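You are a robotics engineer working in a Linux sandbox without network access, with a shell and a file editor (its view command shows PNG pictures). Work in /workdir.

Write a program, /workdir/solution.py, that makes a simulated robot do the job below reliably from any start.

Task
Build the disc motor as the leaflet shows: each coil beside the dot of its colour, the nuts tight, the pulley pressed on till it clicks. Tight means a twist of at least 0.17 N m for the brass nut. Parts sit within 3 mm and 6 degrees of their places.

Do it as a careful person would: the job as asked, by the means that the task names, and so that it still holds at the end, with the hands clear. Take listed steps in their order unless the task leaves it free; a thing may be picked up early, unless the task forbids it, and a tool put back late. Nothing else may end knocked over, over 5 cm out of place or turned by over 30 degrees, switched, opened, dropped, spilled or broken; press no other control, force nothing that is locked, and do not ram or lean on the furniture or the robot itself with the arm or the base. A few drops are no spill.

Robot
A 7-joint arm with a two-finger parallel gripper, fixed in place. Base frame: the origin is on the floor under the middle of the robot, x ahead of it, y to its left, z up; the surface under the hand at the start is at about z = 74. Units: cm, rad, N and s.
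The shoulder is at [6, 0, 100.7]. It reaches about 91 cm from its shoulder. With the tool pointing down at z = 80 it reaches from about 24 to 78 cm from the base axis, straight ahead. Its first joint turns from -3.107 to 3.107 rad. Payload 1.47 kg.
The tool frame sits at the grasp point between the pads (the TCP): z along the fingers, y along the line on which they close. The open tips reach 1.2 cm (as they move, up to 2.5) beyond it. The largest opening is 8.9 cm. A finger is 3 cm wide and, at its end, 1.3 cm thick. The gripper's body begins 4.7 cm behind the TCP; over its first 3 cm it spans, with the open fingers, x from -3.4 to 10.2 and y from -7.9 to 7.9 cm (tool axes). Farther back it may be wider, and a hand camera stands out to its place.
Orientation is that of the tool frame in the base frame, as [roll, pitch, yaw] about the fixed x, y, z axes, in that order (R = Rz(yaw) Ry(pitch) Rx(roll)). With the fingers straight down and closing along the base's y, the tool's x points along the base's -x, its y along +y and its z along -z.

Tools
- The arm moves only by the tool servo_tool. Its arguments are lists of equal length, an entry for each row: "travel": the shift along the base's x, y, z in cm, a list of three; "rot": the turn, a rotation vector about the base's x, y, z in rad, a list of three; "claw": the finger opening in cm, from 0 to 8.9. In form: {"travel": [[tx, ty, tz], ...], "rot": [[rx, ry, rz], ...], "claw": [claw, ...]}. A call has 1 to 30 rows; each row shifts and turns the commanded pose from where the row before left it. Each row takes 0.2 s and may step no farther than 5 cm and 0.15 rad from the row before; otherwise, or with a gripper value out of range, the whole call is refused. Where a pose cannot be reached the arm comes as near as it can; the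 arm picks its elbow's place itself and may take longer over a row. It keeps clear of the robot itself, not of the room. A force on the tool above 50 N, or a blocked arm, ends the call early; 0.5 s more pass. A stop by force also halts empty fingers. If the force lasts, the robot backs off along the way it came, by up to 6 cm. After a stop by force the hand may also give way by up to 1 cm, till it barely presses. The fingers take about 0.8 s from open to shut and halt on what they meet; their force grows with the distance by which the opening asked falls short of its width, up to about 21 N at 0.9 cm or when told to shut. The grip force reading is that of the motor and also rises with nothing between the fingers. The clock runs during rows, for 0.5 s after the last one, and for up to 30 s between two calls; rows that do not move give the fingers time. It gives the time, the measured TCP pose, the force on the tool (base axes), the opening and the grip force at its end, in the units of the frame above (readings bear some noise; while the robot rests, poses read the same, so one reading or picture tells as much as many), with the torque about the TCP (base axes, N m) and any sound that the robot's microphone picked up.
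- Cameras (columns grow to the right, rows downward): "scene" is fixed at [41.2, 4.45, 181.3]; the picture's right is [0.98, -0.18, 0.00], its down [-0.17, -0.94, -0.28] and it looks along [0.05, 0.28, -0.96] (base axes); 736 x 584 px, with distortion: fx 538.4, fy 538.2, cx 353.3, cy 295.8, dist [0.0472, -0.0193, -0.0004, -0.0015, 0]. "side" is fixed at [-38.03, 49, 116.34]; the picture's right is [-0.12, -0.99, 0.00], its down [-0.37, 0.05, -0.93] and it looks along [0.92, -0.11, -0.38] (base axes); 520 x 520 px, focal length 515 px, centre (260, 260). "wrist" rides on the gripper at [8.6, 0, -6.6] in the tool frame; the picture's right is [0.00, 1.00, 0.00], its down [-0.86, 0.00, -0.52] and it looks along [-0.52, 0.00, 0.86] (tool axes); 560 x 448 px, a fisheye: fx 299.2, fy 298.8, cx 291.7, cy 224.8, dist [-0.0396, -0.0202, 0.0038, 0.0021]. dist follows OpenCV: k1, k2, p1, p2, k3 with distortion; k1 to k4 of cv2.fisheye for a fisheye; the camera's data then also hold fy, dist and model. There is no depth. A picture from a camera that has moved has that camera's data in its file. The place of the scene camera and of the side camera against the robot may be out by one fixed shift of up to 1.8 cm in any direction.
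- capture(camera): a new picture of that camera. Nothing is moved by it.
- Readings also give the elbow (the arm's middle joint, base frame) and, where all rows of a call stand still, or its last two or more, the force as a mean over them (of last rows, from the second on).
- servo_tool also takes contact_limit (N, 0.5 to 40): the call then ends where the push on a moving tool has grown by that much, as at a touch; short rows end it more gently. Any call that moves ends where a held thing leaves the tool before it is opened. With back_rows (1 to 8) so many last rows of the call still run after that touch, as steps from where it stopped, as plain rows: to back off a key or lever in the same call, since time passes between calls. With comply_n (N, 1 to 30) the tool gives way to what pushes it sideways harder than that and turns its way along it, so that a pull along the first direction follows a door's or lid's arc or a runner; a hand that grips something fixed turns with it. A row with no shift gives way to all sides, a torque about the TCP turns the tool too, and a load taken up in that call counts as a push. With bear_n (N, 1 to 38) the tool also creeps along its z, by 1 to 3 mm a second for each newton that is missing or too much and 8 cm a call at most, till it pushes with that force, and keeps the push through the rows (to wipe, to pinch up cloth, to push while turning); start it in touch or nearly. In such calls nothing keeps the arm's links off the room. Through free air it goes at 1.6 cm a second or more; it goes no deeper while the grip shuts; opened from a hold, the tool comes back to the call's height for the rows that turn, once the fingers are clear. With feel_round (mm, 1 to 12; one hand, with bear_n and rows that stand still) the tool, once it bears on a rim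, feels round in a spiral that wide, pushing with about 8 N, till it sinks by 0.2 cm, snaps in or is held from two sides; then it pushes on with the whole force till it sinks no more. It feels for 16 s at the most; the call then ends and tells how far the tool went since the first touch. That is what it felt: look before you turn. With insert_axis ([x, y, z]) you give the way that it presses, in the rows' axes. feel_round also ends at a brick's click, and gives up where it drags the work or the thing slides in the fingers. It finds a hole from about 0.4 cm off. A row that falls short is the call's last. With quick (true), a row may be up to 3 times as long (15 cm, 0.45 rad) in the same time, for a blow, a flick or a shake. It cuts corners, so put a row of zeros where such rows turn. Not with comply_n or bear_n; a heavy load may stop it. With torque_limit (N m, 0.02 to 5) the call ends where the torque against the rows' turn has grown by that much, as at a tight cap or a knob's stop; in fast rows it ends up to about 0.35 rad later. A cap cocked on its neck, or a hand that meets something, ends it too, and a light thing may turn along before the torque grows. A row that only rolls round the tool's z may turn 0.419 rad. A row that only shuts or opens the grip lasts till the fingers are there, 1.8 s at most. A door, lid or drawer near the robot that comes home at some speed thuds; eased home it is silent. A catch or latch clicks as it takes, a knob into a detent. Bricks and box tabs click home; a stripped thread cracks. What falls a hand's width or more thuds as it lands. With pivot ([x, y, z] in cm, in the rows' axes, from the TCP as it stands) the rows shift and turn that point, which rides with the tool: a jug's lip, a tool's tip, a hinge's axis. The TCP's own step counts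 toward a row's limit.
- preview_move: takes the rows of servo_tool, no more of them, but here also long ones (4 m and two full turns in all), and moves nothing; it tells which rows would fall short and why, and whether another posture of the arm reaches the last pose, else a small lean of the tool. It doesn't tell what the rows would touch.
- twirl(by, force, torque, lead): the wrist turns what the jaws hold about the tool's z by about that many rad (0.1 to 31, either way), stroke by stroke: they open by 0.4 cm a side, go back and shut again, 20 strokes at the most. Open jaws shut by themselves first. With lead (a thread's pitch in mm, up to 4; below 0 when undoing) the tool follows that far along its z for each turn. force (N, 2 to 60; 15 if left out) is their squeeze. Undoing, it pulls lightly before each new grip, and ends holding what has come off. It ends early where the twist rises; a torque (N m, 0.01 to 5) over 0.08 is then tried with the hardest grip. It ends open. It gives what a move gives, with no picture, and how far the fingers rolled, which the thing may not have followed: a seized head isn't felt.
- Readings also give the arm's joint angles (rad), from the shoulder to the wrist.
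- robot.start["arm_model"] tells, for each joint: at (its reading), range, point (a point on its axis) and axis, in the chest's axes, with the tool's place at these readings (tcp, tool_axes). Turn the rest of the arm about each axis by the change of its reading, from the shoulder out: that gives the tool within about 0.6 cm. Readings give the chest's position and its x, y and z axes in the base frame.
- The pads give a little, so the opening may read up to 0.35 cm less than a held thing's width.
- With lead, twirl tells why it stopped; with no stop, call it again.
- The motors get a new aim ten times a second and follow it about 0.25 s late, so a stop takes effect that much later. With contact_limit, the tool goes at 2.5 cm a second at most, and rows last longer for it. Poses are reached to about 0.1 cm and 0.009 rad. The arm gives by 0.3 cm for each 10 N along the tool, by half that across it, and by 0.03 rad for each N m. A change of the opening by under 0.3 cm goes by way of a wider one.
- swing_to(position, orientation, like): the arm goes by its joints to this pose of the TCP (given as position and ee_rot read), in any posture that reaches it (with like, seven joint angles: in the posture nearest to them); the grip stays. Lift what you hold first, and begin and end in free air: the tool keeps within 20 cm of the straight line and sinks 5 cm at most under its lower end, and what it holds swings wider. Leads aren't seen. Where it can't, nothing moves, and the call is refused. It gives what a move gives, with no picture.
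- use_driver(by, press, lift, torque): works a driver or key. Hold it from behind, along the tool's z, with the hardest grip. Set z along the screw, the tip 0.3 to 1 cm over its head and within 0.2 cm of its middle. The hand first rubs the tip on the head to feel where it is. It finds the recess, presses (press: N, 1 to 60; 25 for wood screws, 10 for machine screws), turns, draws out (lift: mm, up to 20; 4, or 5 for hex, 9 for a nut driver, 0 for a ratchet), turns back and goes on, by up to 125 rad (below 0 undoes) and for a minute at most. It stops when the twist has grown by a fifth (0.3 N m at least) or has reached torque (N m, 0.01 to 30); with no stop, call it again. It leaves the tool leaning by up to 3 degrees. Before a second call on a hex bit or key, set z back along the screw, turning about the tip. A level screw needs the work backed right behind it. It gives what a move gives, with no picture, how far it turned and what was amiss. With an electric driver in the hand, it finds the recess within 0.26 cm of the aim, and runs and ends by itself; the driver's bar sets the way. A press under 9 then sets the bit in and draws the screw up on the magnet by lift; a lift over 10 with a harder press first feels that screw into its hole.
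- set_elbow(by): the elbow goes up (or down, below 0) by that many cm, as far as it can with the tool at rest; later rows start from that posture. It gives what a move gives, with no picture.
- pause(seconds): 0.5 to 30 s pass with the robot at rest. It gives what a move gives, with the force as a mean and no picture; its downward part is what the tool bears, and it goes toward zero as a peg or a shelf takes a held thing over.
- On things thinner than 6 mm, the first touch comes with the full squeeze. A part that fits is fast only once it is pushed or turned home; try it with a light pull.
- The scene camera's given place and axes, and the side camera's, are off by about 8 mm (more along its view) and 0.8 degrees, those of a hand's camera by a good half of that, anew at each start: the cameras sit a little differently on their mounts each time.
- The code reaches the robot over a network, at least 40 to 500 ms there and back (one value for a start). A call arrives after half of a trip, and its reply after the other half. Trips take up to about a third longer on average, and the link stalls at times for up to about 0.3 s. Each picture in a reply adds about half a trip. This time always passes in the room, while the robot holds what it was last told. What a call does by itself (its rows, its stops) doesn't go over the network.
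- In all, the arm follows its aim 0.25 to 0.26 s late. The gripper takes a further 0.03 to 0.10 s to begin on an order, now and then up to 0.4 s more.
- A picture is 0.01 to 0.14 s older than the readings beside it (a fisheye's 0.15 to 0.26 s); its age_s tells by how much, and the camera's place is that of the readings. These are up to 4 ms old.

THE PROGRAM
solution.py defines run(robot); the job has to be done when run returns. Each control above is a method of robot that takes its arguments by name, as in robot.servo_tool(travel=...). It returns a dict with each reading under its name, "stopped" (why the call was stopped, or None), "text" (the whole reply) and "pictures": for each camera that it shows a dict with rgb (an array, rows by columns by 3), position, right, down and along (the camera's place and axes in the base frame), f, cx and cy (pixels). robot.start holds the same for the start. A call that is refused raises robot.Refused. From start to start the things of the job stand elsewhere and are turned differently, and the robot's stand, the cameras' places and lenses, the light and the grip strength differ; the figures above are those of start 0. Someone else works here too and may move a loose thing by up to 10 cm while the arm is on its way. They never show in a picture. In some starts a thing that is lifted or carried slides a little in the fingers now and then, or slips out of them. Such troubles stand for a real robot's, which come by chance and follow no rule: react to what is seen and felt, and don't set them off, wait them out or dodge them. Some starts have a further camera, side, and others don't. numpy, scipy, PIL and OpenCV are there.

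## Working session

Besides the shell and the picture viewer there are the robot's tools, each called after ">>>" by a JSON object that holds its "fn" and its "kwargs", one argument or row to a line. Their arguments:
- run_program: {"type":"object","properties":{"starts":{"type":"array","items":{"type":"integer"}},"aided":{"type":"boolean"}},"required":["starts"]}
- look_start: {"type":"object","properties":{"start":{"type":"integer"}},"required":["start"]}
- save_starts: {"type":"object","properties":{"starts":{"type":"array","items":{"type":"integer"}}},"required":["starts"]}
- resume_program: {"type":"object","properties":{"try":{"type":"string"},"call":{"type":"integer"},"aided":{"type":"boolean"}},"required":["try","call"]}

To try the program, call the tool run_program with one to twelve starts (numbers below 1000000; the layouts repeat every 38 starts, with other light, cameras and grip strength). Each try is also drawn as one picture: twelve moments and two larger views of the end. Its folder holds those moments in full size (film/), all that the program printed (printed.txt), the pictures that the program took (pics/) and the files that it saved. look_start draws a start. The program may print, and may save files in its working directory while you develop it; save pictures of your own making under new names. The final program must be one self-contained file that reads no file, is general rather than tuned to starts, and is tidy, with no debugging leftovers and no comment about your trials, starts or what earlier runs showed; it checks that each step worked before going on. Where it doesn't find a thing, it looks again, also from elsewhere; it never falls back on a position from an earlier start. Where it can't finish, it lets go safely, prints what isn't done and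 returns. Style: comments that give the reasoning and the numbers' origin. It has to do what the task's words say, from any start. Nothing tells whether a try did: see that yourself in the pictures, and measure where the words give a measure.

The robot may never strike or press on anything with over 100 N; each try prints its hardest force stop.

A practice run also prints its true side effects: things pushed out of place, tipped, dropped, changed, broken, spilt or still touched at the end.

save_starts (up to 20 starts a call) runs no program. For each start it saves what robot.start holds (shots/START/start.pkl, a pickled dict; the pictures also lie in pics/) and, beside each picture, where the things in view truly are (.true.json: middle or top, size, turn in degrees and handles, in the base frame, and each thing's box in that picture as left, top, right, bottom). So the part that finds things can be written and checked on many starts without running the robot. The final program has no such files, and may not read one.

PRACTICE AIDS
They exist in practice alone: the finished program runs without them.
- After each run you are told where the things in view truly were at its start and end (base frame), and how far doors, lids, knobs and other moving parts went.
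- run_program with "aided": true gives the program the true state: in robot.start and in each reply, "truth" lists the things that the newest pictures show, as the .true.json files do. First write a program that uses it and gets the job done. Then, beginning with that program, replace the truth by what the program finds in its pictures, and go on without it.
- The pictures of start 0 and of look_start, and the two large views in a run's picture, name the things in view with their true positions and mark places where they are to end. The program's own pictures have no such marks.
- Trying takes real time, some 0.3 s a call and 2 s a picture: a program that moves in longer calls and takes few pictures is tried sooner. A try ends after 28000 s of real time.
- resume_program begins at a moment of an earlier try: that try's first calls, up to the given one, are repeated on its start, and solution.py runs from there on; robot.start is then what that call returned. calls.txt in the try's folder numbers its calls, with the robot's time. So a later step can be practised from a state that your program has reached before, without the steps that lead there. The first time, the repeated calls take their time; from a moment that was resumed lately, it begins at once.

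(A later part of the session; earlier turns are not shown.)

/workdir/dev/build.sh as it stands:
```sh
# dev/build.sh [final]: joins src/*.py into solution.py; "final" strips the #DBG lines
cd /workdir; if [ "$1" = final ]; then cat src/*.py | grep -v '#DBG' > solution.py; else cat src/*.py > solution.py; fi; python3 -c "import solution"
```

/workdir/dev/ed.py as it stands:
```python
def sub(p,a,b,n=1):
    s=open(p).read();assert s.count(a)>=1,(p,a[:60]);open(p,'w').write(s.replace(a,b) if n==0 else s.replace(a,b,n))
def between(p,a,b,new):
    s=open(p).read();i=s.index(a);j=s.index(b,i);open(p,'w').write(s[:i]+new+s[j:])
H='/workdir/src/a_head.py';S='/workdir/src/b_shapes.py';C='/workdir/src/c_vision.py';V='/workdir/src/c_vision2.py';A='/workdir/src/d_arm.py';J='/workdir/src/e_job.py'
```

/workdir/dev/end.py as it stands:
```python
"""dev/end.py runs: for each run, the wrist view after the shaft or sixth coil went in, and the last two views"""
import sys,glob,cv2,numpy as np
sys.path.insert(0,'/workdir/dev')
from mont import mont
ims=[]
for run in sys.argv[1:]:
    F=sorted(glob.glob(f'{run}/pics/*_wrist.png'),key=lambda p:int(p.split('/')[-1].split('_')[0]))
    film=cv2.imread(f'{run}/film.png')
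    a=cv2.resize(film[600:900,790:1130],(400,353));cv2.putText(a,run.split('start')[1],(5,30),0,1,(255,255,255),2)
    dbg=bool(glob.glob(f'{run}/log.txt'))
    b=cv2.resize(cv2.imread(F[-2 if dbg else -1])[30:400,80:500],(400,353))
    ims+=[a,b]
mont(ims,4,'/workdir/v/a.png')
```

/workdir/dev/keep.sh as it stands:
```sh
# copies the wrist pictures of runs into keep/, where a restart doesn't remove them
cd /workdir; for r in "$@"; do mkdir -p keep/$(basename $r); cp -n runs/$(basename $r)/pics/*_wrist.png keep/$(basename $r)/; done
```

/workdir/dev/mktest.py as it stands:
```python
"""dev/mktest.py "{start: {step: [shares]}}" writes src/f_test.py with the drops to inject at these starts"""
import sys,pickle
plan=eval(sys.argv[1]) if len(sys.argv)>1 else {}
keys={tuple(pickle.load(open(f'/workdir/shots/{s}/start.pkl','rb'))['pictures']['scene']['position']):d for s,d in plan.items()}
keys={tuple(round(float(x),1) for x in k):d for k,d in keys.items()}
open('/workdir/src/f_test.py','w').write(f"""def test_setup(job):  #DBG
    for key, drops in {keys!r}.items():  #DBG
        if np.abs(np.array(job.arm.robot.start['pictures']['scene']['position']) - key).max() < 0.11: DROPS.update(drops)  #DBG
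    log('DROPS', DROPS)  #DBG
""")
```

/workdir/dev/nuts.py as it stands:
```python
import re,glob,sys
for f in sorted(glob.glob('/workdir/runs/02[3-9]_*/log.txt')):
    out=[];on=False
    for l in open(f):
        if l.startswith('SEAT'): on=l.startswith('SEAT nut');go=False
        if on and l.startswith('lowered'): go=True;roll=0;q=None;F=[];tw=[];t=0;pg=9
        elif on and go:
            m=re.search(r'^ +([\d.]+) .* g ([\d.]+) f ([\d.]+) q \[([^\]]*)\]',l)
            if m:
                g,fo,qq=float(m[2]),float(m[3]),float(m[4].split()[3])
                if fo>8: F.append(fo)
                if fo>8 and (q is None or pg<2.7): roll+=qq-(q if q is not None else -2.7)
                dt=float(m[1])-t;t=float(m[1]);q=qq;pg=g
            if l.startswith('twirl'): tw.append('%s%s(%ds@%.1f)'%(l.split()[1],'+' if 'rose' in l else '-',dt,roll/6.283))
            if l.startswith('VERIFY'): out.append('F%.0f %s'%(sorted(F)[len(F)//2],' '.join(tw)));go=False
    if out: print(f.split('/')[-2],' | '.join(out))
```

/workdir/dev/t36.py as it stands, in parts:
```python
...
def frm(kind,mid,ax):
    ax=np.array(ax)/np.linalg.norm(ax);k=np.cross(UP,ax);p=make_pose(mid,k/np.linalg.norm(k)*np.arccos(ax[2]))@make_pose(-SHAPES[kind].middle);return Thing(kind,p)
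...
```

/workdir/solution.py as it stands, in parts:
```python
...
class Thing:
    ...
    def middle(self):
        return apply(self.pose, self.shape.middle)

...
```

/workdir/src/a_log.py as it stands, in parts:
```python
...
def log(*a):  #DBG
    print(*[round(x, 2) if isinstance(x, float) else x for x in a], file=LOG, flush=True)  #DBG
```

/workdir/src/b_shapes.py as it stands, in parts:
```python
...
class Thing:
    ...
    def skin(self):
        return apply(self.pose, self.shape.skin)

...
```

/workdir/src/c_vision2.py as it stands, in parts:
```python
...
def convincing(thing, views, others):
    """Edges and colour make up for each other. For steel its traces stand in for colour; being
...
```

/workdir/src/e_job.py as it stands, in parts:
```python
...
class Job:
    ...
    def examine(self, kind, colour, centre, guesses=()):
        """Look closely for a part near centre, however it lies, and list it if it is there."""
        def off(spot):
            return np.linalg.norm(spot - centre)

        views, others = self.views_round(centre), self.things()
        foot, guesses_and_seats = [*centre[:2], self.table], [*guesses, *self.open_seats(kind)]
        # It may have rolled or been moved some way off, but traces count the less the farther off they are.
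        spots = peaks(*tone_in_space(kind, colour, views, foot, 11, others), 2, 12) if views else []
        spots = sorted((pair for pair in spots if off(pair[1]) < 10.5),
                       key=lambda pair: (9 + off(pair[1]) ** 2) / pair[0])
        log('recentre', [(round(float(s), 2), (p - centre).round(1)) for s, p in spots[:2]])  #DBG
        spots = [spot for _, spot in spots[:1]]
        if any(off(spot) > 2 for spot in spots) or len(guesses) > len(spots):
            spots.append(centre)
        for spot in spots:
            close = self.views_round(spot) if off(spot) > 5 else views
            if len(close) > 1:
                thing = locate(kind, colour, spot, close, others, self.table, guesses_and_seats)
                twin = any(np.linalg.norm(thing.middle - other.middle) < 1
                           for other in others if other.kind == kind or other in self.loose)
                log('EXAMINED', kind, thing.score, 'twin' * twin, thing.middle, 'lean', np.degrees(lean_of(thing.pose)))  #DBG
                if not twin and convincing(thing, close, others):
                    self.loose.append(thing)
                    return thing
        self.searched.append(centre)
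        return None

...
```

>>> {"fn": "run_program", "kwargs": {
  "starts": [231,235,236,237,241,242,244,245]
}}

```text
start 231: the program ran to its end; ended at 1631 s after 803 calls; force stops 0; side effects: none; picture: runs/027_start231/film.png
truly, at the start (base frame, cm): stator plate middle [50.0, 10.6, 78.5], turned -46.0 degrees; red pole coil middle [30.7, 15.6, 75.2], turned 166.0 degrees; yellow pole coil middle [33.2, 23.2, 75.2], turned -32.0 degrees; blue pole coil middle [22.5, 22.9, 75.2], turned -9.0 degrees; red pole coil middle [37.9, 19.4, 75.2], turned -107.0 degrees; yellow pole coil middle [29.5, 28.0, 75.2], turned -89.0 degrees; blue pole coil middle [27.5, 46.7, 75.2], turned 32.0 degrees; ball bearing middle [38.9, 36.7, 74.6], turned -111.0 degrees; ball bearing middle [22.7, 36.5, 74.6], turned -17.0 degrees; motor shaft middle [50.4, 34.5, 78.2], turned -45.0 degrees; rotor disc middle [58.9, -6.0, 75.0], turned -47.0 degrees; spacer sleeve middle [54.2, 24.5, 76.6], turned 90.0 degrees; spacer sleeve middle [60.2, 27.8, 76.6], turned -64.0 degrees; spacer sleeve middle [67.9, 10.0, 76.6], turned 65.0 degrees; bearing plate middle [79.6, 2.4, 74.6], turned 10.0 degrees; brass nut middle [80.0, -18.2, 75.0], turned 34.0 degrees
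truly, at the end (base frame, cm): stator plate middle [50.0, 10.5, 78.5], turned -46.0 degrees; red pole coil middle [47.0, 13.7, 77.0], turned 118.0 degrees; yellow pole coil middle [54.2, 11.7, 77.0], turned -153.0 degrees; blue pole coil middle [51.2, 14.8, 77.0], turned -80.0 degrees; red pole coil middle [53.0, 7.4, 77.0], turned -172.0 degrees; yellow pole coil middle [45.7, 9.5, 77.0], turned -39.0 degrees; blue pole coil middle [48.7, 6.3, 77.0], turned -50.0 degrees; ball bearing middle [50.0, 10.5, 76.4], turned 79.0 degrees; ball bearing middle [50.0, 10.5, 82.0], turned -66.0 degrees; motor shaft middle [50.0, 10.5, 80.0], turned -69.0 degrees; rotor disc middle [50.0, 10.6, 79.6], turned -34.0 degrees; spacer sleeve middle [55.8, 16.1, 78.4], turned 106.0 degrees; spacer sleeve middle [51.9, 2.7, 78.4], turned -164.0 degrees; spacer sleeve middle [42.4, 12.8, 78.4], turned 41.0 degrees; bearing plate middle [48.1, 11.1, 81.6], turned 74.0 degrees; brass nut middle [51.9, 2.8, 82.7], turned -178.0 degrees
lower bearing: TEST DROP
rotor: TEST DROP
pulley: TEST DROP
The motor is built.

start 235: the program ran to its end; ended at 2080 s after 1051 calls; force stops 0; side effects: none; picture: runs/027_start235/film.png
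truly, at the start (base frame, cm): stator plate middle [44.6, 19.1, 78.5], turned -45.0 degrees; red pole coil middle [28.0, 22.7, 75.2], turned -138.0 degrees; yellow pole coil middle [21.6, 24.0, 75.2], turned 22.0 degrees; blue pole coil middle [13.0, 34.2, 75.2], turned 123.0 degrees; red pole coil middle [41.8, 34.1, 75.2], turned -40.0 degrees; yellow pole coil middle [34.0, 33.9, 75.2], turned 90.0 degrees; blue pole coil middle [28.5, 29.2, 75.2], turned 51.0 degrees; ball bearing middle [19.6, 41.0, 74.6], turned -14.0 degrees; ball bearing middle [60.4, 25.7, 74.6], turned 128.0 degrees; motor shaft middle [43.3, 41.6, 78.2], turned -45.0 degrees; rotor disc middle [52.7, 0.1, 75.0], turned -53.0 degrees; spacer sleeve middle [55.1, 32.6, 76.6], turned -70.0 degrees; spacer sleeve middle [26.8, 48.8, 76.6], turned 173.0 degrees; spacer sleeve middle [10.9, 43.6, 76.6], turned 80.0 degrees; bearing plate middle [67.2, 11.9, 74.6], turned -44.0 degrees; brass nut middle [55.9, -10.9, 75.0], turned -4.0 degrees
truly, at the end (base frame, cm): stator plate middle [44.5, 19.1, 78.5], turned -45.0 degrees; red pole coil middle [41.5, 22.2, 77.0], turned 174.0 degrees; yellow pole coil middle [40.3, 17.9, 77.0], turned -111.0 degrees; blue pole coil middle [43.3, 14.7, 77.0], turned 32.0 degrees; red pole coil middle [47.7, 15.9, 77.0], turned -149.0 degrees; yellow pole coil middle [48.8, 20.2, 77.0], turned 64.0 degrees; blue pole coil middle [45.7, 23.3, 77.0], turned -15.0 degrees; ball bearing middle [44.6, 19.1, 82.0], turned -51.0 degrees; ball bearing middle [44.6, 19.1, 76.4], turned 129.0 degrees; motor shaft middle [44.5, 19.1, 80.0], turned -120.0 degrees; rotor disc middle [44.5, 19.1, 79.6], turned -26.0 degrees; spacer sleeve middle [50.2, 24.8,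 78.4], turned -58.0 degrees; spacer sleeve middle [36.9, 21.1, 78.4], turned 98.0 degrees; spacer sleeve middle [46.6, 11.4, 78.4], turned 98.0 degrees; bearing plate middle [46.0, 20.5, 81.6], turned -45.0 degrees; brass nut middle [36.8, 21.2, 82.7], turned 176.0 degrees
shaft: TEST DROP
upper bearing: TEST DROP
upper bearing: the bearing is out of reach
pulley: TEST DROP
The motor is built.

start 236: the program ran to its end; ended at 1745 s after 824 calls; force stops 0; side effects: none; picture: runs/027_start236/film.png
truly, at the start (base frame, cm): stator plate middle [40.3, 21.4, 78.5], turned 26.0 degrees; red pole coil middle [22.7, 28.9, 75.2], turned -73.0 degrees; yellow pole coil middle [17.0, 34.8, 75.2], turned -149.0 degrees; blue pole coil middle [11.9, 41.3, 75.2], turned -88.0 degrees; red pole coil middle [35.2, 38.0, 75.2], turned 130.0 degrees; yellow pole coil middle [31.3, 43.0, 75.2], turned -4.0 degrees; blue pole coil middle [26.0, 50.1, 75.2], turned 48.0 degrees; ball bearing middle [23.6, 41.3, 74.6], turned 38.0 degrees; ball bearing middle [3.9, 47.8, 74.6], turned 9.0 degrees; motor shaft middle [39.7, 45.1, 78.2], turned -45.0 degrees; rotor disc middle [53.5, 1.0, 75.0], turned -138.0 degrees; spacer sleeve middle [47.5, 38.4, 76.6], turned 128.0 degrees; spacer sleeve middle [31.7, 33.7, 76.6], turned -111.0 degrees; spacer sleeve middle [59.4, 15.1, 76.6], turned 88.0 degrees; bearing plate middle [74.6, 6.2, 74.6], turned -120.0 degrees; brass nut middle [62.3, -10.9, 75.0], turned 123.0 degrees
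truly, at the end (base frame, cm): stator plate middle [40.3, 21.4, 78.5], turned 26.0 degrees; red pole coil middle [36.3, 19.5, 77.0], turned -75.0 degrees; yellow pole coil middle [40.0, 17.0, 77.0], turned 130.0 degrees; blue pole coil middle [43.9, 19.0, 77.0], turned -108.0 degrees; red pole coil middle [44.2, 23.3, 77.0], turned 32.0 degrees; yellow pole coil middle [40.5, 25.8, 77.0], turned 50.0 degrees; blue pole coil middle [36.6, 23.9, 77.0], turned 37.0 degrees; ball bearing middle [40.3, 21.4, 76.4], turned 2.0 degrees; ball bearing middle [40.3, 21.4, 82.0], turned -46.0 degrees; motor shaft middle [40.3, 21.4, 80.0], turned -73.0 degrees; rotor disc middle [40.3, 21.3, 79.6], turned -104.0 degrees; spacer sleeve middle [35.8, 14.8, 78.4], turned 128.0 degrees; spacer sleeve middle [36.8, 28.6, 78.4], turned -60.0 degrees; spacer sleeve middle [48.3, 20.8, 78.4], turned 73.0 degrees; bearing plate middle [42.3, 21.3, 81.6], turned -94.0 degrees; brass nut middle [35.8, 14.8, 82.7], turned 167.0 degrees
lower bearing: TEST DROP
shaft: TEST DROP
nut: TEST DROP
The motor is built.

start 237: the program ran to its end; ended at 1454 s after 783 calls; force stops 0; side effects: none; picture: runs/027_start237/film.png
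truly, at the start (base frame, cm): stator plate middle [52.8, 24.5, 78.5], turned -36.0 degrees; red pole coil middle [30.2, 29.8, 75.2], turned -91.0 degrees; yellow pole coil middle [34.0, 34.9, 75.2], turned 106.0 degrees; blue pole coil middle [21.6, 41.9, 75.2], turned -69.0 degrees; red pole coil middle [42.1, 39.4, 75.2], turned -20.0 degrees; yellow pole coil middle [41.8, 47.7, 75.2], turned -36.0 degrees; blue pole coil middle [29.2, 40.0, 75.2], turned 120.0 degrees; ball bearing middle [67.8, 31.4, 74.6], turned -74.0 degrees; ball bearing middle [25.8, 47.8, 74.6], turned -75.0 degrees; motor shaft middle [50.4, 48.6, 78.2], turned -45.0 degrees; rotor disc middle [63.2, 4.4, 75.0], turned -169.0 degrees; spacer sleeve middle [51.7, 54.3, 76.6], turned -69.0 degrees; spacer sleeve middle [49.0, 44.0, 76.6], turned 125.0 degrees; spacer sleeve middle [33.8, 44.6, 76.6], turned 4.0 degrees; bearing plate middle [76.4, 18.4, 74.6], turned -45.0 degrees; brass nut middle [74.8, 0.2, 75.0], turned -145.0 degrees
truly, at the end (base frame, cm): stator plate middle [52.8, 24.5, 78.5], turned -36.0 degrees; red pole coil middle [49.4, 27.1, 77.0], turned -144.0 degrees; yellow pole coil middle [56.9, 26.3, 77.0], turned 107.0 degrees; blue pole coil middle [52.3, 20.2, 77.0], turned 83.0 degrees; red pole coil middle [56.4, 21.8, 77.0], turned -131.0 degrees; yellow pole coil middle [48.8, 22.8, 77.0], turned -9.0 degrees; blue pole coil middle [53.4, 28.9, 77.0], turned 57.0 degrees; ball bearing middle [52.9, 24.5, 76.4], turned -74.0 degrees; ball bearing middle [52.9, 24.5, 82.0], turned -104.0 degrees; motor shaft middle [52.9, 24.5, 80.0], turned -65.0 degrees; rotor disc middle [52.9, 24.5, 79.6], turned -146.0 degrees; spacer sleeve middle [56.0, 17.1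, 78.4], turned -4.0 degrees; spacer sleeve middle [57.6, 31.0, 78.4], turned 127.0 degrees; spacer sleeve middle [44.9, 25.5, 78.4], turned -63.0 degrees; bearing plate middle [54.1, 26.1, 81.6], turned -37.0 degrees; brass nut middle [57.6, 30.9, 82.7], turned 29.0 degrees
coil: TEST DROP
bearing plate: TEST DROP
upper bearing: TEST DROP
The motor is built.

start 241: the program ran to its end; ended at 1450 s after 785 calls; force stops 0; side effects: none; picture: runs/027_start241/film.png
truly, at the start (base frame, cm): stator plate middle [42.9, 21.0, 78.5], turned -45.0 degrees; red pole coil middle [30.6, 27.9, 75.2], turned -64.0 degrees; yellow pole coil middle [21.3, 31.1, 75.2], turned 153.0 degrees; blue pole coil middle [20.6, 45.5, 75.2], turned -101.0 degrees; red pole coil middle [42.4, 39.7, 75.2], turned -73.0 degrees; yellow pole coil middle [27.3, 37.0, 75.2], turned -175.0 degrees; blue pole coil middle [7.9, 49.0, 75.2], turned 18.0 degrees; ball bearing middle [37.5, 35.2, 74.6], turned 149.0 degrees; ball bearing middle [47.2, 52.7, 74.6], turned 153.0 degrees; motor shaft middle [43.3, 48.6, 78.2], turned -45.0 degrees; rotor disc middle [56.9, 10.1, 75.0], turned -125.0 degrees; spacer sleeve middle [14.5, 45.0, 76.6], turned 122.0 degrees; spacer sleeve middle [33.1, 38.9, 76.6], turned 38.0 degrees; spacer sleeve middle [18.4, 34.6, 76.6], turned -37.0 degrees; bearing plate middle [72.4, 18.4, 74.6], turned 134.0 degrees; brass nut middle [59.2, -7.1, 75.0], turned -11.0 degrees
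truly, at the end (base frame, cm): stator plate middle [42.9, 20.9, 78.5], turned -45.0 degrees; red pole coil middle [46.1, 17.8, 77.0], turned -63.0 degrees; yellow pole coil middle [38.7, 19.8, 77.0], turned 154.0 degrees; blue pole coil middle [44.1, 25.2, 77.0], turned -75.0 degrees; red pole coil middle [39.8, 24.1, 77.0], turned -136.0 degrees; yellow pole coil middle [47.2, 22.1, 77.0], turned 171.0 degrees; blue pole coil middle [41.8, 16.7, 77.0], turned -79.0 degrees; ball bearing middle [43.0, 20.9, 76.4], turned 130.0 degrees; ball bearing middle [43.0, 20.9, 82.0], turned 135.0 degrees; motor shaft middle [42.9, 20.9, 80.0], turned -68.0 degrees; rotor disc middle [42.9, 20.9, 79.6], turned -106.0 degrees; spacer sleeve middle [45.0, 13.3, 78.4], turned -33.0 degrees; spacer sleeve middle [48.5, 26.6, 78.4], turned 22.0 degrees; spacer sleeve middle [35.2, 23.0, 78.4], turned -120.0 degrees; bearing plate middle [43.5, 19.0, 81.6], turned -165.0 degrees; brass nut middle [35.2, 23.0, 82.7], turned 171.0 degrees
coil: TEST DROP
bearing plate: TEST DROP
nut: TEST DROP
The motor is built.

start 242: the program ran to its end; ended at 1494 s after 729 calls; force stops 0; side effects: none; picture: runs/027_start242/film.png
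truly, at the start (base frame, cm): stator plate middle [44.1, 11.0, 78.5], turned -90.0 degrees; red pole coil middle [27.3, 17.7, 75.2], turned 82.0 degrees; yellow pole coil middle [28.9, 27.9, 75.2], turned 66.0 degrees; blue pole coil middle [29.3, 51.1, 75.2], turned 94.0 degrees; red pole coil middle [36.8, 24.7, 75.2], turned -106.0 degrees; yellow pole coil middle [48.4, 28.6, 75.2], turned -140.0 degrees; blue pole coil middle [29.3, 40.7, 75.2], turned -158.0 degrees; ball bearing middle [66.1, 24.6, 74.6], turned 19.0 degrees; ball bearing middle [65.8, 33.9, 74.6], turned -137.0 degrees; motor shaft middle [55.0, 23.8, 78.2], turned -90.0 degrees; rotor disc middle [32.2, -11.8, 75.0], turned -83.0 degrees; spacer sleeve middle [44.1, 37.9, 76.6], turned -170.0 degrees; spacer sleeve middle [36.5, 29.3, 76.6], turned 97.0 degrees; spacer sleeve middle [28.7, 34.9, 76.6], turned 78.0 degrees; bearing plate middle [51.4, -10.0, 74.6], turned -90.0 degrees; brass nut middle [33.3, -22.6, 75.0], turned -147.0 degrees
truly, at the end (base frame, cm): stator plate middle [44.2, 11.0, 78.5], turned -90.0 degrees; red pole coil middle [44.2, 15.5, 77.0], turned 159.0 degrees; yellow pole coil middle [40.4, 13.2, 77.0], turned 70.0 degrees; blue pole coil middle [40.4, 8.9, 77.0], turned -26.0 degrees; red pole coil middle [44.2, 6.6, 77.0], turned -127.0 degrees; yellow pole coil middle [48.0, 8.9, 77.0], turned -145.0 degrees; blue pole coil middle [48.0, 13.3, 77.0], turned -98.0 degrees; ball bearing middle [44.1, 11.1, 76.4], turned 12.0 degrees; ball bearing middle [44.1, 11.0, 82.0], turned -148.0 degrees; motor shaft middle [44.2, 11.0, 80.0], turned -100.0 degrees; rotor disc middle [44.1, 11.1, 79.6], turned -42.0 degrees; spacer sleeve middle [40.2, 17.9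, 78.4], turned 25.0 degrees; spacer sleeve middle [52.2, 11.1, 78.4], turned 52.0 degrees; spacer sleeve middle [40.2, 4.1, 78.4], turned 79.0 degrees; bearing plate middle [46.2, 11.0, 81.6], turned -90.0 degrees; brass nut middle [40.1, 17.9, 82.7], turned 54.0 degrees
sleeve: TEST DROP
bearing plate: TEST DROP
pulley: TEST DROP
The motor is built.

start 244: the program ran to its end; ended at 1851 s after 993 calls; force stops 0; side effects: none; picture: runs/027_start244/film.png
truly, at the start (base frame, cm): stator plate middle [43.0, 20.1, 78.5], turned -140.0 degrees; red pole coil middle [28.4, 38.8, 75.2], turned -34.0 degrees; yellow pole coil middle [28.9, 25.8, 75.2], turned -34.0 degrees; blue pole coil middle [16.7, 49.0, 75.2], turned 8.0 degrees; red pole coil middle [33.0, 28.9, 75.2], turned -40.0 degrees; yellow pole coil middle [37.9, 41.0, 75.2], turned -81.0 degrees; blue pole coil middle [26.5, 32.1, 75.2], turned -159.0 degrees; ball bearing middle [36.0, 34.5, 74.6], turned 50.0 degrees; ball bearing middle [60.7, 24.1, 74.6], turned 61.0 degrees; motor shaft middle [46.8, 45.1, 78.2], turned -45.0 degrees; rotor disc middle [55.7, 5.6, 75.0], turned -114.0 degrees; spacer sleeve middle [52.4, 41.2, 76.6], turned -77.0 degrees; spacer sleeve middle [48.9, 36.6, 76.6], turned -163.0 degrees; spacer sleeve middle [20.8, 31.2, 76.6], turned -139.0 degrees; bearing plate middle [75.4, 9.5, 74.6], turned 139.0 degrees; brass nut middle [60.5, -5.4, 75.0], turned 123.0 degrees
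truly, at the end (base frame, cm): stator plate middle [43.0, 20.1, 78.5], turned -140.0 degrees; red pole coil middle [46.4, 22.9, 77.0], turned -21.0 degrees; yellow pole coil middle [43.8, 15.8, 77.0], turned 34.0 degrees; blue pole coil middle [38.9, 21.5, 77.0], turned 2.0 degrees; red pole coil middle [39.7, 17.2, 77.0], turned -58.0 degrees; yellow pole coil middle [42.1, 24.4, 77.0], turned -127.0 degrees; blue pole coil middle [47.2, 18.6, 77.0], turned -151.0 degrees; ball bearing middle [43.0, 20.0, 76.4], turned 30.0 degrees; ball bearing middle [43.0, 20.0, 82.0], turned -16.0 degrees; motor shaft middle [43.0, 20.0, 80.0], turned -65.0 degrees; rotor disc middle [43.0, 20.0, 79.6], turned -91.0 degrees; spacer sleeve middle [45.7, 27.6, 78.4], turned -59.0 degrees; spacer sleeve middle [48.2, 14.0, 78.4], turned -173.0 degrees; spacer sleeve middle [35.1, 18.6, 78.4], turned 166.0 degrees; bearing plate middle [44.3, 18.5, 81.6], turned -139.0 degrees; brass nut middle [48.2, 14.0, 82.7], turned -43.0 degrees
coil: the coil is not where it was
sleeve: TEST DROP
bearing plate: the plate slipped out of the fingers
upper bearing: row 1 steps farther than a row can; nothing moved
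nut: TEST DROP
nut: the nut slipped out of the fingers
The motor is built.

start 245: the program ran to its end; ended at 1735 s after 778 calls; force stops 0; side effects: none; picture: runs/027_start245/film.png
truly, at the start (base frame, cm): stator plate middle [49.0, 21.6, 78.5], turned 138.0 degrees; red pole coil middle [25.4, 23.4, 75.2], turned -58.0 degrees; yellow pole coil middle [15.4, 30.6, 75.2], turned -154.0 degrees; blue pole coil middle [26.5, 45.3, 75.2], turned 48.0 degrees; red pole coil middle [32.7, 34.7, 75.2], turned 11.0 degrees; yellow pole coil middle [23.7, 30.9, 75.2], turned 179.0 degrees; blue pole coil middle [19.3, 35.7, 75.2], turned 101.0 degrees; ball bearing middle [11.2, 50.1, 74.6], turned -141.0 degrees; ball bearing middle [34.7, 12.9, 74.6], turned 75.0 degrees; motor shaft middle [43.3, 41.6, 78.2], turned -45.0 degrees; rotor disc middle [53.4, -1.4, 75.0], turned -50.0 degrees; spacer sleeve middle [43.9, 50.9, 76.6], turned 65.0 degrees; spacer sleeve middle [52.5, 40.4, 76.6], turned -51.0 degrees; spacer sleeve middle [29.9, 48.3, 76.6], turned -8.0 degrees; bearing plate middle [75.6, 4.9, 74.6], turned 27.0 degrees; brass nut middle [63.3, -7.9, 75.0], turned 138.0 degrees
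truly, at the end (base frame, cm): stator plate middle [49.0, 21.5, 78.5], turned 139.0 degrees; red pole coil middle [52.3, 18.7, 77.0], turned -120.0 degrees; yellow pole coil middle [53.2, 22.9, 77.0], turned 53.0 degrees; blue pole coil middle [48.2, 17.3, 77.0], turned -29.0 degrees; red pole coil middle [45.8, 24.4, 77.0], turned 66.0 degrees; yellow pole coil middle [44.9, 20.1, 77.0], turned 146.0 degrees; blue pole coil middle [49.9, 25.8, 77.0], turned 25.0 degrees; ball bearing middle [49.1, 21.6, 82.0], turned 161.0 degrees; ball bearing middle [49.0, 21.5, 76.4], turned 77.0 degrees; motor shaft middle [49.0, 21.5, 80.0], turned -67.0 degrees; rotor disc middle [49.0, 21.6, 79.6], turned -19.0 degrees; spacer sleeve middle [56.9, 19.9, 78.4], turned 1.0 degrees; spacer sleeve middle [43.8, 15.6, 78.4], turned -104.0 degrees; spacer sleeve middle [46.4, 29.1, 78.4], turned 33.0 degrees; bearing plate middle [47.8, 20.0, 81.6], turned 139.0 degrees; brass nut middle [43.7, 15.5, 82.7], turned -62.0 degrees
coil: the coil is not where it was
bearing plate: TEST DROP
upper bearing: TEST DROP
nut: TEST DROP
The motor is built.
```

```bash
cd /workdir; bash dev/keep.sh runs/027_*; n=$(grep -n "steps farther" runs/027_start244/log.txt | head -1 | cut -d: -f1); sed -n "$((n-22)),$((n+6))p" runs/027_start244/log.txt | cut -c1-230; echo; n=$(grep -n "TROUBLE the bearing is out of reach" runs/027_start235/log.txt | head -1 | cut -d: -f1); sed -n "$((n-200)),$((n+200))p" runs/027_start235/log.txt | grep -v "^   \|^look\|^travel" | cut -c1-230; grep -h "hover coil 0.[0-4]" runs/027_start24[45]/log.txt; grep -h EXC runs/02[67]*/log.txt | head
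```

```text
look 122
stator 0.56 stator False [-0.01 -0.    0.  ] -0.08
VERIFY bearing plate 0.4 [-0.06 -0.    0.  ]
SEAT upper bearing None
plan bearing [3.66, 5.0, array([60.73, 24.17, 77.1 ,  0.42,  0.  ]), 2.8, 4.2]
PICK bearing None [60.73 24.17 73.98]
travel [60.73 24.17 79.45  0.42  0.  ]
    915.3 [60.71 24.32 87.64] e [-0.02  0.15 -0.06] [-0.3  0.4 -0.6] F [ 0.  -0.3  0.1] g 4.52 f 0.0 q [ 0.12 -0.07  1.03  0.05]  
    916.3 [60.73 24.17 87.7 ] e [-0. -0. -0.] [-0.2  0.3 -0.4] F [1.2 0.3 1.3] g 4.52 f 0.1 q [ 0.04 -0.02  1.03  0.02]  
    918.4 [60.8  24.03 79.39] e [ 0.07 -0.14 -0.06] [-0.1 -0.2 -0.2] F [-0.1 -0.3 -0.2] g 4.52 f 0.0 q [ 0.04 -0.03  0.84  0.02]  
    919.2 [60.74 24.02 79.41] e [ 0.01 -0.15 -0.04] [-0.1 -0.1 -0.2] F [-0.8  1.4  0. ] g 4.22 f 0.1 q [ 0.04 -0.03  0.84  0.02]  
    920.4 [60.74 24.02 79.41] e [ 0.01 -0.15 -0.04] [-0.1 -0.1 -0.2] F [-0.1 -0.4 -0.4] g 4.22 f 0.0 q [ 0.04 -0.03  0.84  0.02]  
look 123
hover bearing 0.71 0.5 [-0.02 -0.07  0.  ]
    922.6 [60.69 24.   77.14] e [-0.02 -0.11  0.04] [-0.2  0.1 -0.2] F [ 0.3 -1.3  0.4] g 4.22 f 0.1 q [ 0.04 -0.03  0.79  0.02]  
    924.1 [60.69 24.01 77.16] e [-0.02 -0.1   0.06] [-0.  -0.  -0.2] F [ 0.4 -0.3 -0.1] g 2.76 f 28.1 q [ 0.04 -0.03  0.79  0.02]  
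    925.2 [60.69 24.01 77.16] e [-0.02 -0.1   0.06] [-0.  -0.  -0.2] F [ 0.4 -0.2  0.4] g 2.76 f 28.2 q [ 0.04 -0.03  0.79  0.02]  
look 124
gripped 0.7 [0.04 0.   0.  ] in hand [0.1  0.01 3.18]
plan_drop [-0.13  0.5  -0.13]
travel [42.91 20.   88.46  0.5  -0.  ]
    929.7 [54.46 23.07 86.15] e [ 8.65  2.2  -1.67] [ 0.4 -0.6 -4. ] F [0.4 0.6 1.7] g 0.01 f 22.5 q [ 0.06 -0.03  0.87  0.02] stopped in row 9: the held thing left the tool; the commanded pose is now the measured one 
TROUBLE row 1 steps farther than a row can; nothing moved at 929.7
    931.7 [ 54.62  23.02 102.89] e [ 0.16 -0.05 -0.11] [-0.2  0.2 -0.1] F [-1.3  0.8 -0.2] g 1.48 f 0.0 q [ 0.07 -0.02  1.32  0.01]  
    932.7 [ 54.45  23.11 103.  ] e [-0.01  0.04  0.  ] [ 0.  -0.2 -0. ] F [ 0.2  0.2 -0.5] g 1.48 f 0.1 q [ 0.07 -0.02  1.32  0.01]  
    934.3 [ 54.46  23.11 102.99] e [ 0.    0.04 -0.01] [ 0.  -0.2 -0. ] F [-0.2 -0.1  0.3] g 8.88 f 0.1 q [ 0.07 -0.02  1.32  0.01]  
    937.3 [ 47.71 -43.16 102.97] e [ 0.02 -0.01 -0.03] [ 0.2  0.1 -0. ] F [-0.4 -0.5  0.5] g 8.88 f 0.0 q [-0.24  0.03  0.54 -0.02]  
    938.5 [ 47.81 -43.11 102.97] e [ 0.12  0.04 -0.03] [0.2 0.1 0.2] F [0.1 1.  0. ] g 8.88 f 0.1 q [-0.24  0.03  0.54 -0.02]  
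look 125

held sleeve 0.64 0.64 0.64 [ 0.04  0.01 -0.02] [-0.    0.43  0.  ]
stator 0.59 stator False [0.04 0.01 0.  ] -0.02
lowered -0.02
stator 0.61 stator False [ 0.01 -0.01  0.  ] -0.07
VERIFY sleeve 0.58 [ 0.02 -0.03  0.  ]
SEAT sleeve None
plan sleeve [3.66, 5.0, array([10.89, 43.52, 79.72,  1.46,  0.  ]), 1.6, 3.0]
PICK sleeve None [10.89 43.52 74.02]
hover sleeve 0.68 0.6 [0.04 0.03 0.  ]
gripped 0.61 [-0.   -0.04  0.  ] in hand [-0.01  0.    5.69]
plan_drop [0.82 1.77 0.87]
held sleeve 0.48 0.51 0.51 [-0.02  0.01  0.08] [-0.    1.07  0.  ]
stator 0.56 stator False [-0.06  0.02  0.  ] 0.17
lowered -0.0
stator 0.63 stator False [0.02 0.01 0.  ] -0.03
VERIFY sleeve 0.61 [-0.03  0.02  0.  ]
SEAT bearing plate None
plan plate [3.66, 5.0, array([65.88, 10.48, 77.01,  0.17,  0.  ]), 4.0, 5.4]
PICK plate None [65.88 10.48 74.02]
hover plate 0.46 0.42 [-0.06 -0.01  0.  ]
gripped 0.44 [-0.04 -0.02  0.  ] in hand [0.02 0.01 2.99]
plan_drop [0.99 0.16 1.38]
held plate 0.42 0.45 0.45 [ 0.04  0.01 -0.05] [-0.    0.01 -0.07]
stator 0.6 stator False [-0.04 -0.02  0.  ] -0.02
lowered -0.02
stator 0.54 stator False [0.02 0.01 0.  ] -0.09
VERIFY bearing plate 0.44 [ 0.06 -0.05  0.  ]
SEAT upper bearing None
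plan bearing [3.66, 2.72, array([19.59, 40.93, 77.15,  1.25,  0.  ]), 2.8, 4.2]
PICK bearing None [19.59 40.93 74.02]
hover bearing 0.55 0.54 [0.01 0.   0.  ]
gripped 0.52 [ 0.01 -0.01  0.  ] in hand [0.06 0.01 3.02]
plan_drop [-0.24  0.61 -0.24]
TROUBLE TEST DROP at 921.1
find bearing None [] [0.16]
HUNT bearing None [(0.03, 0.023, array([42.7, 24.9, 76.8])), (0.03, 0.02, array([34.8, 20.6, 74.6])), (0.02, 0.015, array([44.7, 12.1, 76.8])), (0.05, 0.01, array([22.4, 11. , 74.6])), (0.01, 0.01, array([39.1, 16.9, 80.8]))]
recentre [(0.06, array([-1.4,  3.4, -2.4])), (0.05, array([ 1.4,  3.8, -0.8]))]
locate bearing [41.34 28.26 74.42]  [(0.34, 27, 0.16, 88), (0.24, 6, 0.08, 4), (0.21, 4, 0.23, 36), (0.19, 0, 0.23, 36)] [41.4  27.04 74.48] [-0.34  0.94  0.03]
EXAMINED bearing 0.32  [41.36 27.02 74.48] lean 88.55
convincing? 1.18 -0.19432452 23.57
locate bearing [42.74 24.86 76.82]  [(0.27, 39, 0.13, 73), (0.27, 39, 0.13, 73), (0.15, -26, 0.21, 46), (0.14, -34, 0.21, 43)] [42.46 25.1  77.68] [ 0.29 -0.91  0.29]
EXAMINED bearing 0.27  [42.46 25.09 77.68] lean 73.0
convincing? 1.02 0.028645137 39.8
recentre [(0.15, array([ 0.6,  2.6, -0.2]))]
locate bearing [35.44 23.19 74.42]  [(0.39, 44, 0.19, 84), (0.22, 4, 0.15, 33), (0.11, -9, 0.19, 10), (0.12, -9, 0.2, 21)] [36.07 20.87 74.71] [-0.98  0.17  0.1 ]
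EXAMINED bearing 0.37  [36.07 20.83 74.71] lean 84.08
convincing? 1.37 -0.18023491 38.43
locate bearing [34.84 20.59 74.62]  [(0.62, 62, 0.06, 67), (0.29, 22, 0.2, 85), (0.3, 20, 0.22, 90), (0.18, -1, 0.18, 10)] [36.41 19.64 72.03] [ 0.9  -0.18  0.39]
EXAMINED bearing 0.62  [36.41 19.64 72.03] lean 67.22
convincing? 2.3 -0.05579108 62.4
SEAT upper bearing None
plan bearing None
PICK bearing None [35.87 19.75 71.8 ]
TROUBLE the bearing is out of reach at 1050.3
find bearing None [] [0.22]
HUNT bearing None [(0.01, 0.009, array([38.7, 27.7, 85.6])), (0.01, 0.008, array([40.3, 26.5, 81.6])), (0.01, 0.008, array([37.2, 26.6, 74.6])), (0.02, 0.007, array([44.7, 12.1, 76.8])), (0.01, 0.006, array([44.7, 27.7, 81.6]))]
recentre [(0.05, array([-2.6, -3. ,  0. ])), (0.02, array([ 3.4,  1.8, -4.8]))]
locate bearing [36.14 24.66 85.62]  [(0.1, -64, 0.18, 62), (0.1, -64, 0.18, 62), (0.09, -70, 0.18, 59), (0.1, -64, 0.18, 62)] [35.92 24.15 83.21] [-0.84 -0.28  0.46]
EXAMINED bearing 0.1  [35.92 24.14 83.21] lean 62.4
convincing? 0.36 0.2706297 -64.44
locate bearing [38.74 27.66 85.62]  [(0.23, 20, 0.2, 88), (0.22, 16, 0.02, 67), (0.22, 16, 0.03, 67), (0.23, 20, 0.2, 88)] [40.11 26.83 83.33] [ 0.67 -0.75  0.03]
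EXAMINED bearing 0.23  [40.11 26.82 83.33] lean 88.2
convincing? 0.84 0.06393949 20.75
recentre [(0.07, array([-3.8, -1.8,  3.2])), (0.05, array([-5. , -2.2, -3.2]))]
locate bearing [36.54 24.66 84.82]  [(0.21, 10, 0.23, 91), (0.21, 5, 0.24, 89), (0.21, 9, 0.23, 88), (0.21, 8, 0.23, 91)] [39.1  25.59 84.46] [ 0.53 -0.85 -0.02]
EXAMINED bearing 0.21  [39.09 25.58 84.46] lean 88.93
convincing? 0.78 -0.0022760849 9.42
locate bearing [40.34 26.46 81.62]  [(0.25, 37, 0.03, 94), (0.2, 0, 0.12, 67), (0.22, 16, 0.12, 67), (0.25, 37, 0.03, 94)] [42.41 25.46 80.03] [-0.31  0.95 -0.08]
EXAMINED bearing 0.26  [42.42 25.46 80.03] lean 85.53
convincing? 0.95 -0.020521691 39.46
in seat? bearing [44.55 19.01 81.32] 0.17
convincing? 0.64 0.0 -9.56
in seat? bearing [44.5  19.09 81.7 ] 0.14
convincing? 0.53 0.0 -23.73
in seat? bearing [44.51 19.04 82.  ] 0.13
convincing? 0.46 0.0 -33.43
steel [(166, array([43. , 21.8, 82.1]), array([0., 0., 1.])), (157, array([42.8, 22.1, 81.8]), array([0., 0., 1.])), (133, array([43. , 21.8, 82.4]), array([0., 0., 1.])), (83, array([43. , 21.8, 82.7]), array([0., 0., 1.]))]
recentre [(0.07, array([ 8.2,  1.4, -0.9])), (0.03, array([-4.2, -4.6, -0.9]))]
locate bearing [51.24 23.21 81.22]  [(0.21, 7, 0.15, 65), (0.21, 8, -0.03, 72), (0.19, -5, 0.11, 85), (0.12, -47, 0.21, 60)] [51.34 21.24 81.44] [ 0.88 -0.23  0.41]
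EXAMINED bearing 0.21  [51.34 21.24 81.44] lean 65.53
hover coil 0.06 0.01 [-0.34  0.45  0.  ]
hover coil 0.03 -0.01 [0.26 0.36 0.  ]
```

```bash
cd /workdir/dev; grep DROPS ../runs/027_start244/log.txt; cat > t41.py <<'E'
from t36 import *
import re
out=[]
for f in sorted(glob.glob('/workdir/runs/02[2-9]_*/log.txt')):
    L=open(f).read().split('\n')
    for i,l in enumerate(L):
        if l.startswith('locate ') and L[i+2].startswith('convincing?'):
            b=re.findall(r'\[([^\]]*)\]',l);k=l.split()[1];mid=np.array(b[-2].split(),float);ax=np.array(b[-1].split(),float)+[1e-4,0,0]
            m,c,e=map(float,L[i+2].split()[1:4]);t=frm(k,mid,ax);low=t.skin[:,2].min()-74
            if (m+2*c>2.1 or m>1.5) and low<-0.25: out.append((round(low,2),f.split('/')[-2],k,m,round(c,2),L[i+1][-40:]))
for o in sorted(out): print(*o)
E
python3 t41.py; python3 - <<'E'
from ed import *
sub(J,'''                if not twin and convincing(thing, close, others):
''','''                # Edges of other things can line up into a part that would be deep in the bench.
                sunk = thing.skin[:, 2].min() < self.table - 1.0
                if not twin and not sunk and convincing(thing, close, others):
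''')
E
```

```text
DROPS {9: [0.47], 13: [0.78], 14: [0.62]}
-3.46 027_start235 bearing 2.3 -0.06 ing 0.62  [36.41 19.64 72.03] lean 67.22
-1.68 027_start245 plate 2.12 0.59 ate 0.47  [54.44 16.19 78.63] lean 39.55
-1.62 027_start237 plate 2.19 0.59 ate 0.48  [63.2  21.41 77.19] lean 28.64
-1.11 027_start241 plate 2.22 0.62 ate 0.49  [53.87 21.72 77.11] lean 27.58
-0.87 023_start32 plate 1.57 0.53 ate 0.34  [43.92 24.7  76.27] lean 17.76
-0.86 023_start32 plate 1.63 0.53 ate 0.36  [44.42 24.73 76.28] lean 17.31
-0.85 023_start32 plate 1.28 0.6 ate 0.28  [42.76 24.33 76.68] lean 19.63
-0.76 023_start32 plate 1.59 0.54 ate 0.35  [44.26 24.73 76.28] lean 17.03
-0.55 023_start32 plate 1.36 0.57 late 0.3  [42.96 24.55 76.23] lean 15.52
-0.53 023_start32 plate 1.29 0.55 ate 0.28  [43.34 24.52 76.19] lean 15.19
-0.4 024_start101 nut 0.86 0.85  nut 0.31  [68.15 13.28 74.72] lean 16.5
```

```bash
cd /workdir/dev; python3 - <<'E'
from ed import *
sub(J,'''                # Edges of other things can line up into a part that would be deep in the bench.
                sunk = thing.skin[:, 2].min() < self.table - 1.0
                if not twin and not sunk and convincing(thing, close, others):
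''','''                # Edges of other things can line up into a part that would lie inside the bench.
                if not twin and thing.middle[2] > self.table and convincing(thing, close, others):
''')
E
cd ..; python3 dev/nuts.py | tail -8; python3 dev/end.py runs/027_*; python3 dev/mktest.py; bash dev/build.sh final; python3 dev/lint.py; awk 'length>112{print FNR": "length}' solution.py; grep -c DBG solution.py; sed -n '/^# -* the job/,/def travel/p' solution.py | head -60; grep -h "TROUBLE" runs/027*/log.txt | grep -v TEST
```

```text
027_start231 F28 0.24+(14s@5.7) | F28 0.24-(7s@0.0) 0.24+(12s@5.7) | F28 0.24+(18s@6.0)
027_start235 F28 0.24+(11s@6.0) | F28 0.24+(11s@6.0) | F28 0.24+(20s@6.0)
027_start236 F28 0.24+(17s@6.0) | F28 0.24+(12s@5.7) | F28 0.24-(19s@0.8) 0.24+(11s@5.7)
027_start237 F26 0.24+(11s@5.6) | F26 0.24+(18s@5.9) | F26 0.24+(11s@5.7)
027_start241 F28 0.24+(12s@5.8) | F28 0.24+(21s@5.9) | F28 0.24+(17s@6.0)
027_start242 F21 0.24-(7s@0.5) 0.24-(8s@5.7) 0.21-(15s@5.7) 0.19-(8s@5.8) 0.19+(11s@5.8) | F21 0.24+(18s@6.0) | F21 0.24+(12s@5.8)
027_start244 F28 0.24+(11s@6.0) | F28 0.24+(18s@5.9) | F28 0.24-(17s@5.8) 0.21+(11s@5.8)
027_start245 F28 0.24+(20s@6.0) | F28 0.24+(12s@5.6) | F28 0.24+(12s@5.8)
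found log(
0
# ---------------------------------------------------------------- the job

# width: where the part is gripped. tips: height of the finger tips above its foot, which keeps
# them off whatever stands round its seat. span: the stretch of its axis that has this width.
# slack: a lean from which it falls back on its foot, about half of that at which it topples.
Grip = namedtuple('Grip', 'width tips span slack')
GRIPS = {'bearing': Grip(2.8, 0.65, (0.1, 1.1), 0.6), 'coil': Grip(3.2, 1.35, (0.1, 2.3), 0.5),
         'shaft': Grip(1.2, 6.1, (4.5, 7.0), 0), 'rotor': Grip(2.8, 1.0, (1.1, 2.1), 0),
         'sleeve': Grip(1.6, 3.2, (2.8, 4.8), 0), 'plate': Grip(4.0, 0.6, (0.65, 1.25), 0),
         'nut': Grip(2.5, 0.9, (0.9, 1.9), 0.25), 'pulley': Grip(3.4, 0.3, (0.1, 1.5), 0.6)}
# A way to grip a part; plain if the hand is upright on an upright part, as most seats need it.
# squaring is the motion by which the closing fingers will turn the part.
Plan = namedtuple('Plan', 'merit room aim width opening plain squaring', defaults=[np.eye(4)])

ROLLS = np.linspace(-ROLL_LIMIT, ROLL_LIMIT, 39)
TRIES = 12  # for each part
STROKE, PITCH, THREAD = 5.4, 0.1, 8.3  # one turn of the wrist; the studs' pitch; where a nut bites


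class Seat:
    """A part's place on the stator; entry is the height at which its foot first meets anything."""

    def __init__(self, name, kind, place, height, entry):
        self.name, self.kind, self.place, self.height, self.entry = name, kind, place, height, entry
        self.colour, self.done = None, False


def leaflet_steps():
    """The seats in the leaflet's order. Heights are above the stator's foot."""
    middle, shaft_top, stud_top = (0, 0), 10.1, 9.0
    return [Seat('lower bearing', 'bearing', middle, DECK, 2.35),
            *[Seat('coil', 'coil', pole, DECK, 4.3) for pole in POLES],
            Seat('shaft', 'shaft', middle, 1.9, 3.0),
            Seat('rotor', 'rotor', middle, 4.55, shaft_top),
            *[Seat('sleeve', 'sleeve', stud, DECK, stud_top) for stud in STUDS],
            Seat('bearing plate', 'plate', middle, 7.0, shaft_top),
            Seat('upper bearing', 'bearing', middle, 7.4, shaft_top),
            *[Seat('nut', 'nut', stud, 7.7, stud_top) for stud in STUDS],
            Seat('pulley', 'pulley', middle, 8.9, shaft_top)]


def aim_with(tool_point, point, yaw, tilt):
    """The aim that brings a point of the hand to a point of the room."""
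    return np.array([*(point - hand_pose([0, 0, 0, yaw, tilt])[:3, :3] @ tool_point), yaw, tilt])


def way_to_rest(kind, axis):
    """For a held part with this axis (tool frame): the least lean at which the hand can put it
    down (upright, lying or on its head), and the hand's tilt for that, as mild as may be."""
    if abs(axis[1]) > 0.7:  # held by its ends
        return TAU / 4, 0.0
    for lean in (0, TAU / 4, -TAU / 4, np.pi):
        exact = wrap(np.arctan2(axis[0], -axis[2]) + lean)
        slack = min(GRIPS[kind].slack, 0.25 if lean else 1)
        tilt = np.clip(np.clip(exact, STEEPEST[0], 0.6), exact - slack, exact + slack)
        if STEEPEST[0] - 0.1 < tilt < STEEPEST[1] + 0.15:
            return abs(lean), tilt


def upright_plans(thing, points, rolls, tilts):
TROUBLE the bearing is out of reach at 1050.3
TROUBLE the coil is not where it was at 136.2
TROUBLE the plate slipped out of the fingers at 745.6
TROUBLE row 1 steps farther than a row can; nothing moved at 929.7
TROUBLE the nut slipped out of the fingers at 1455.6
TROUBLE the coil is not where it was at 365.0
```

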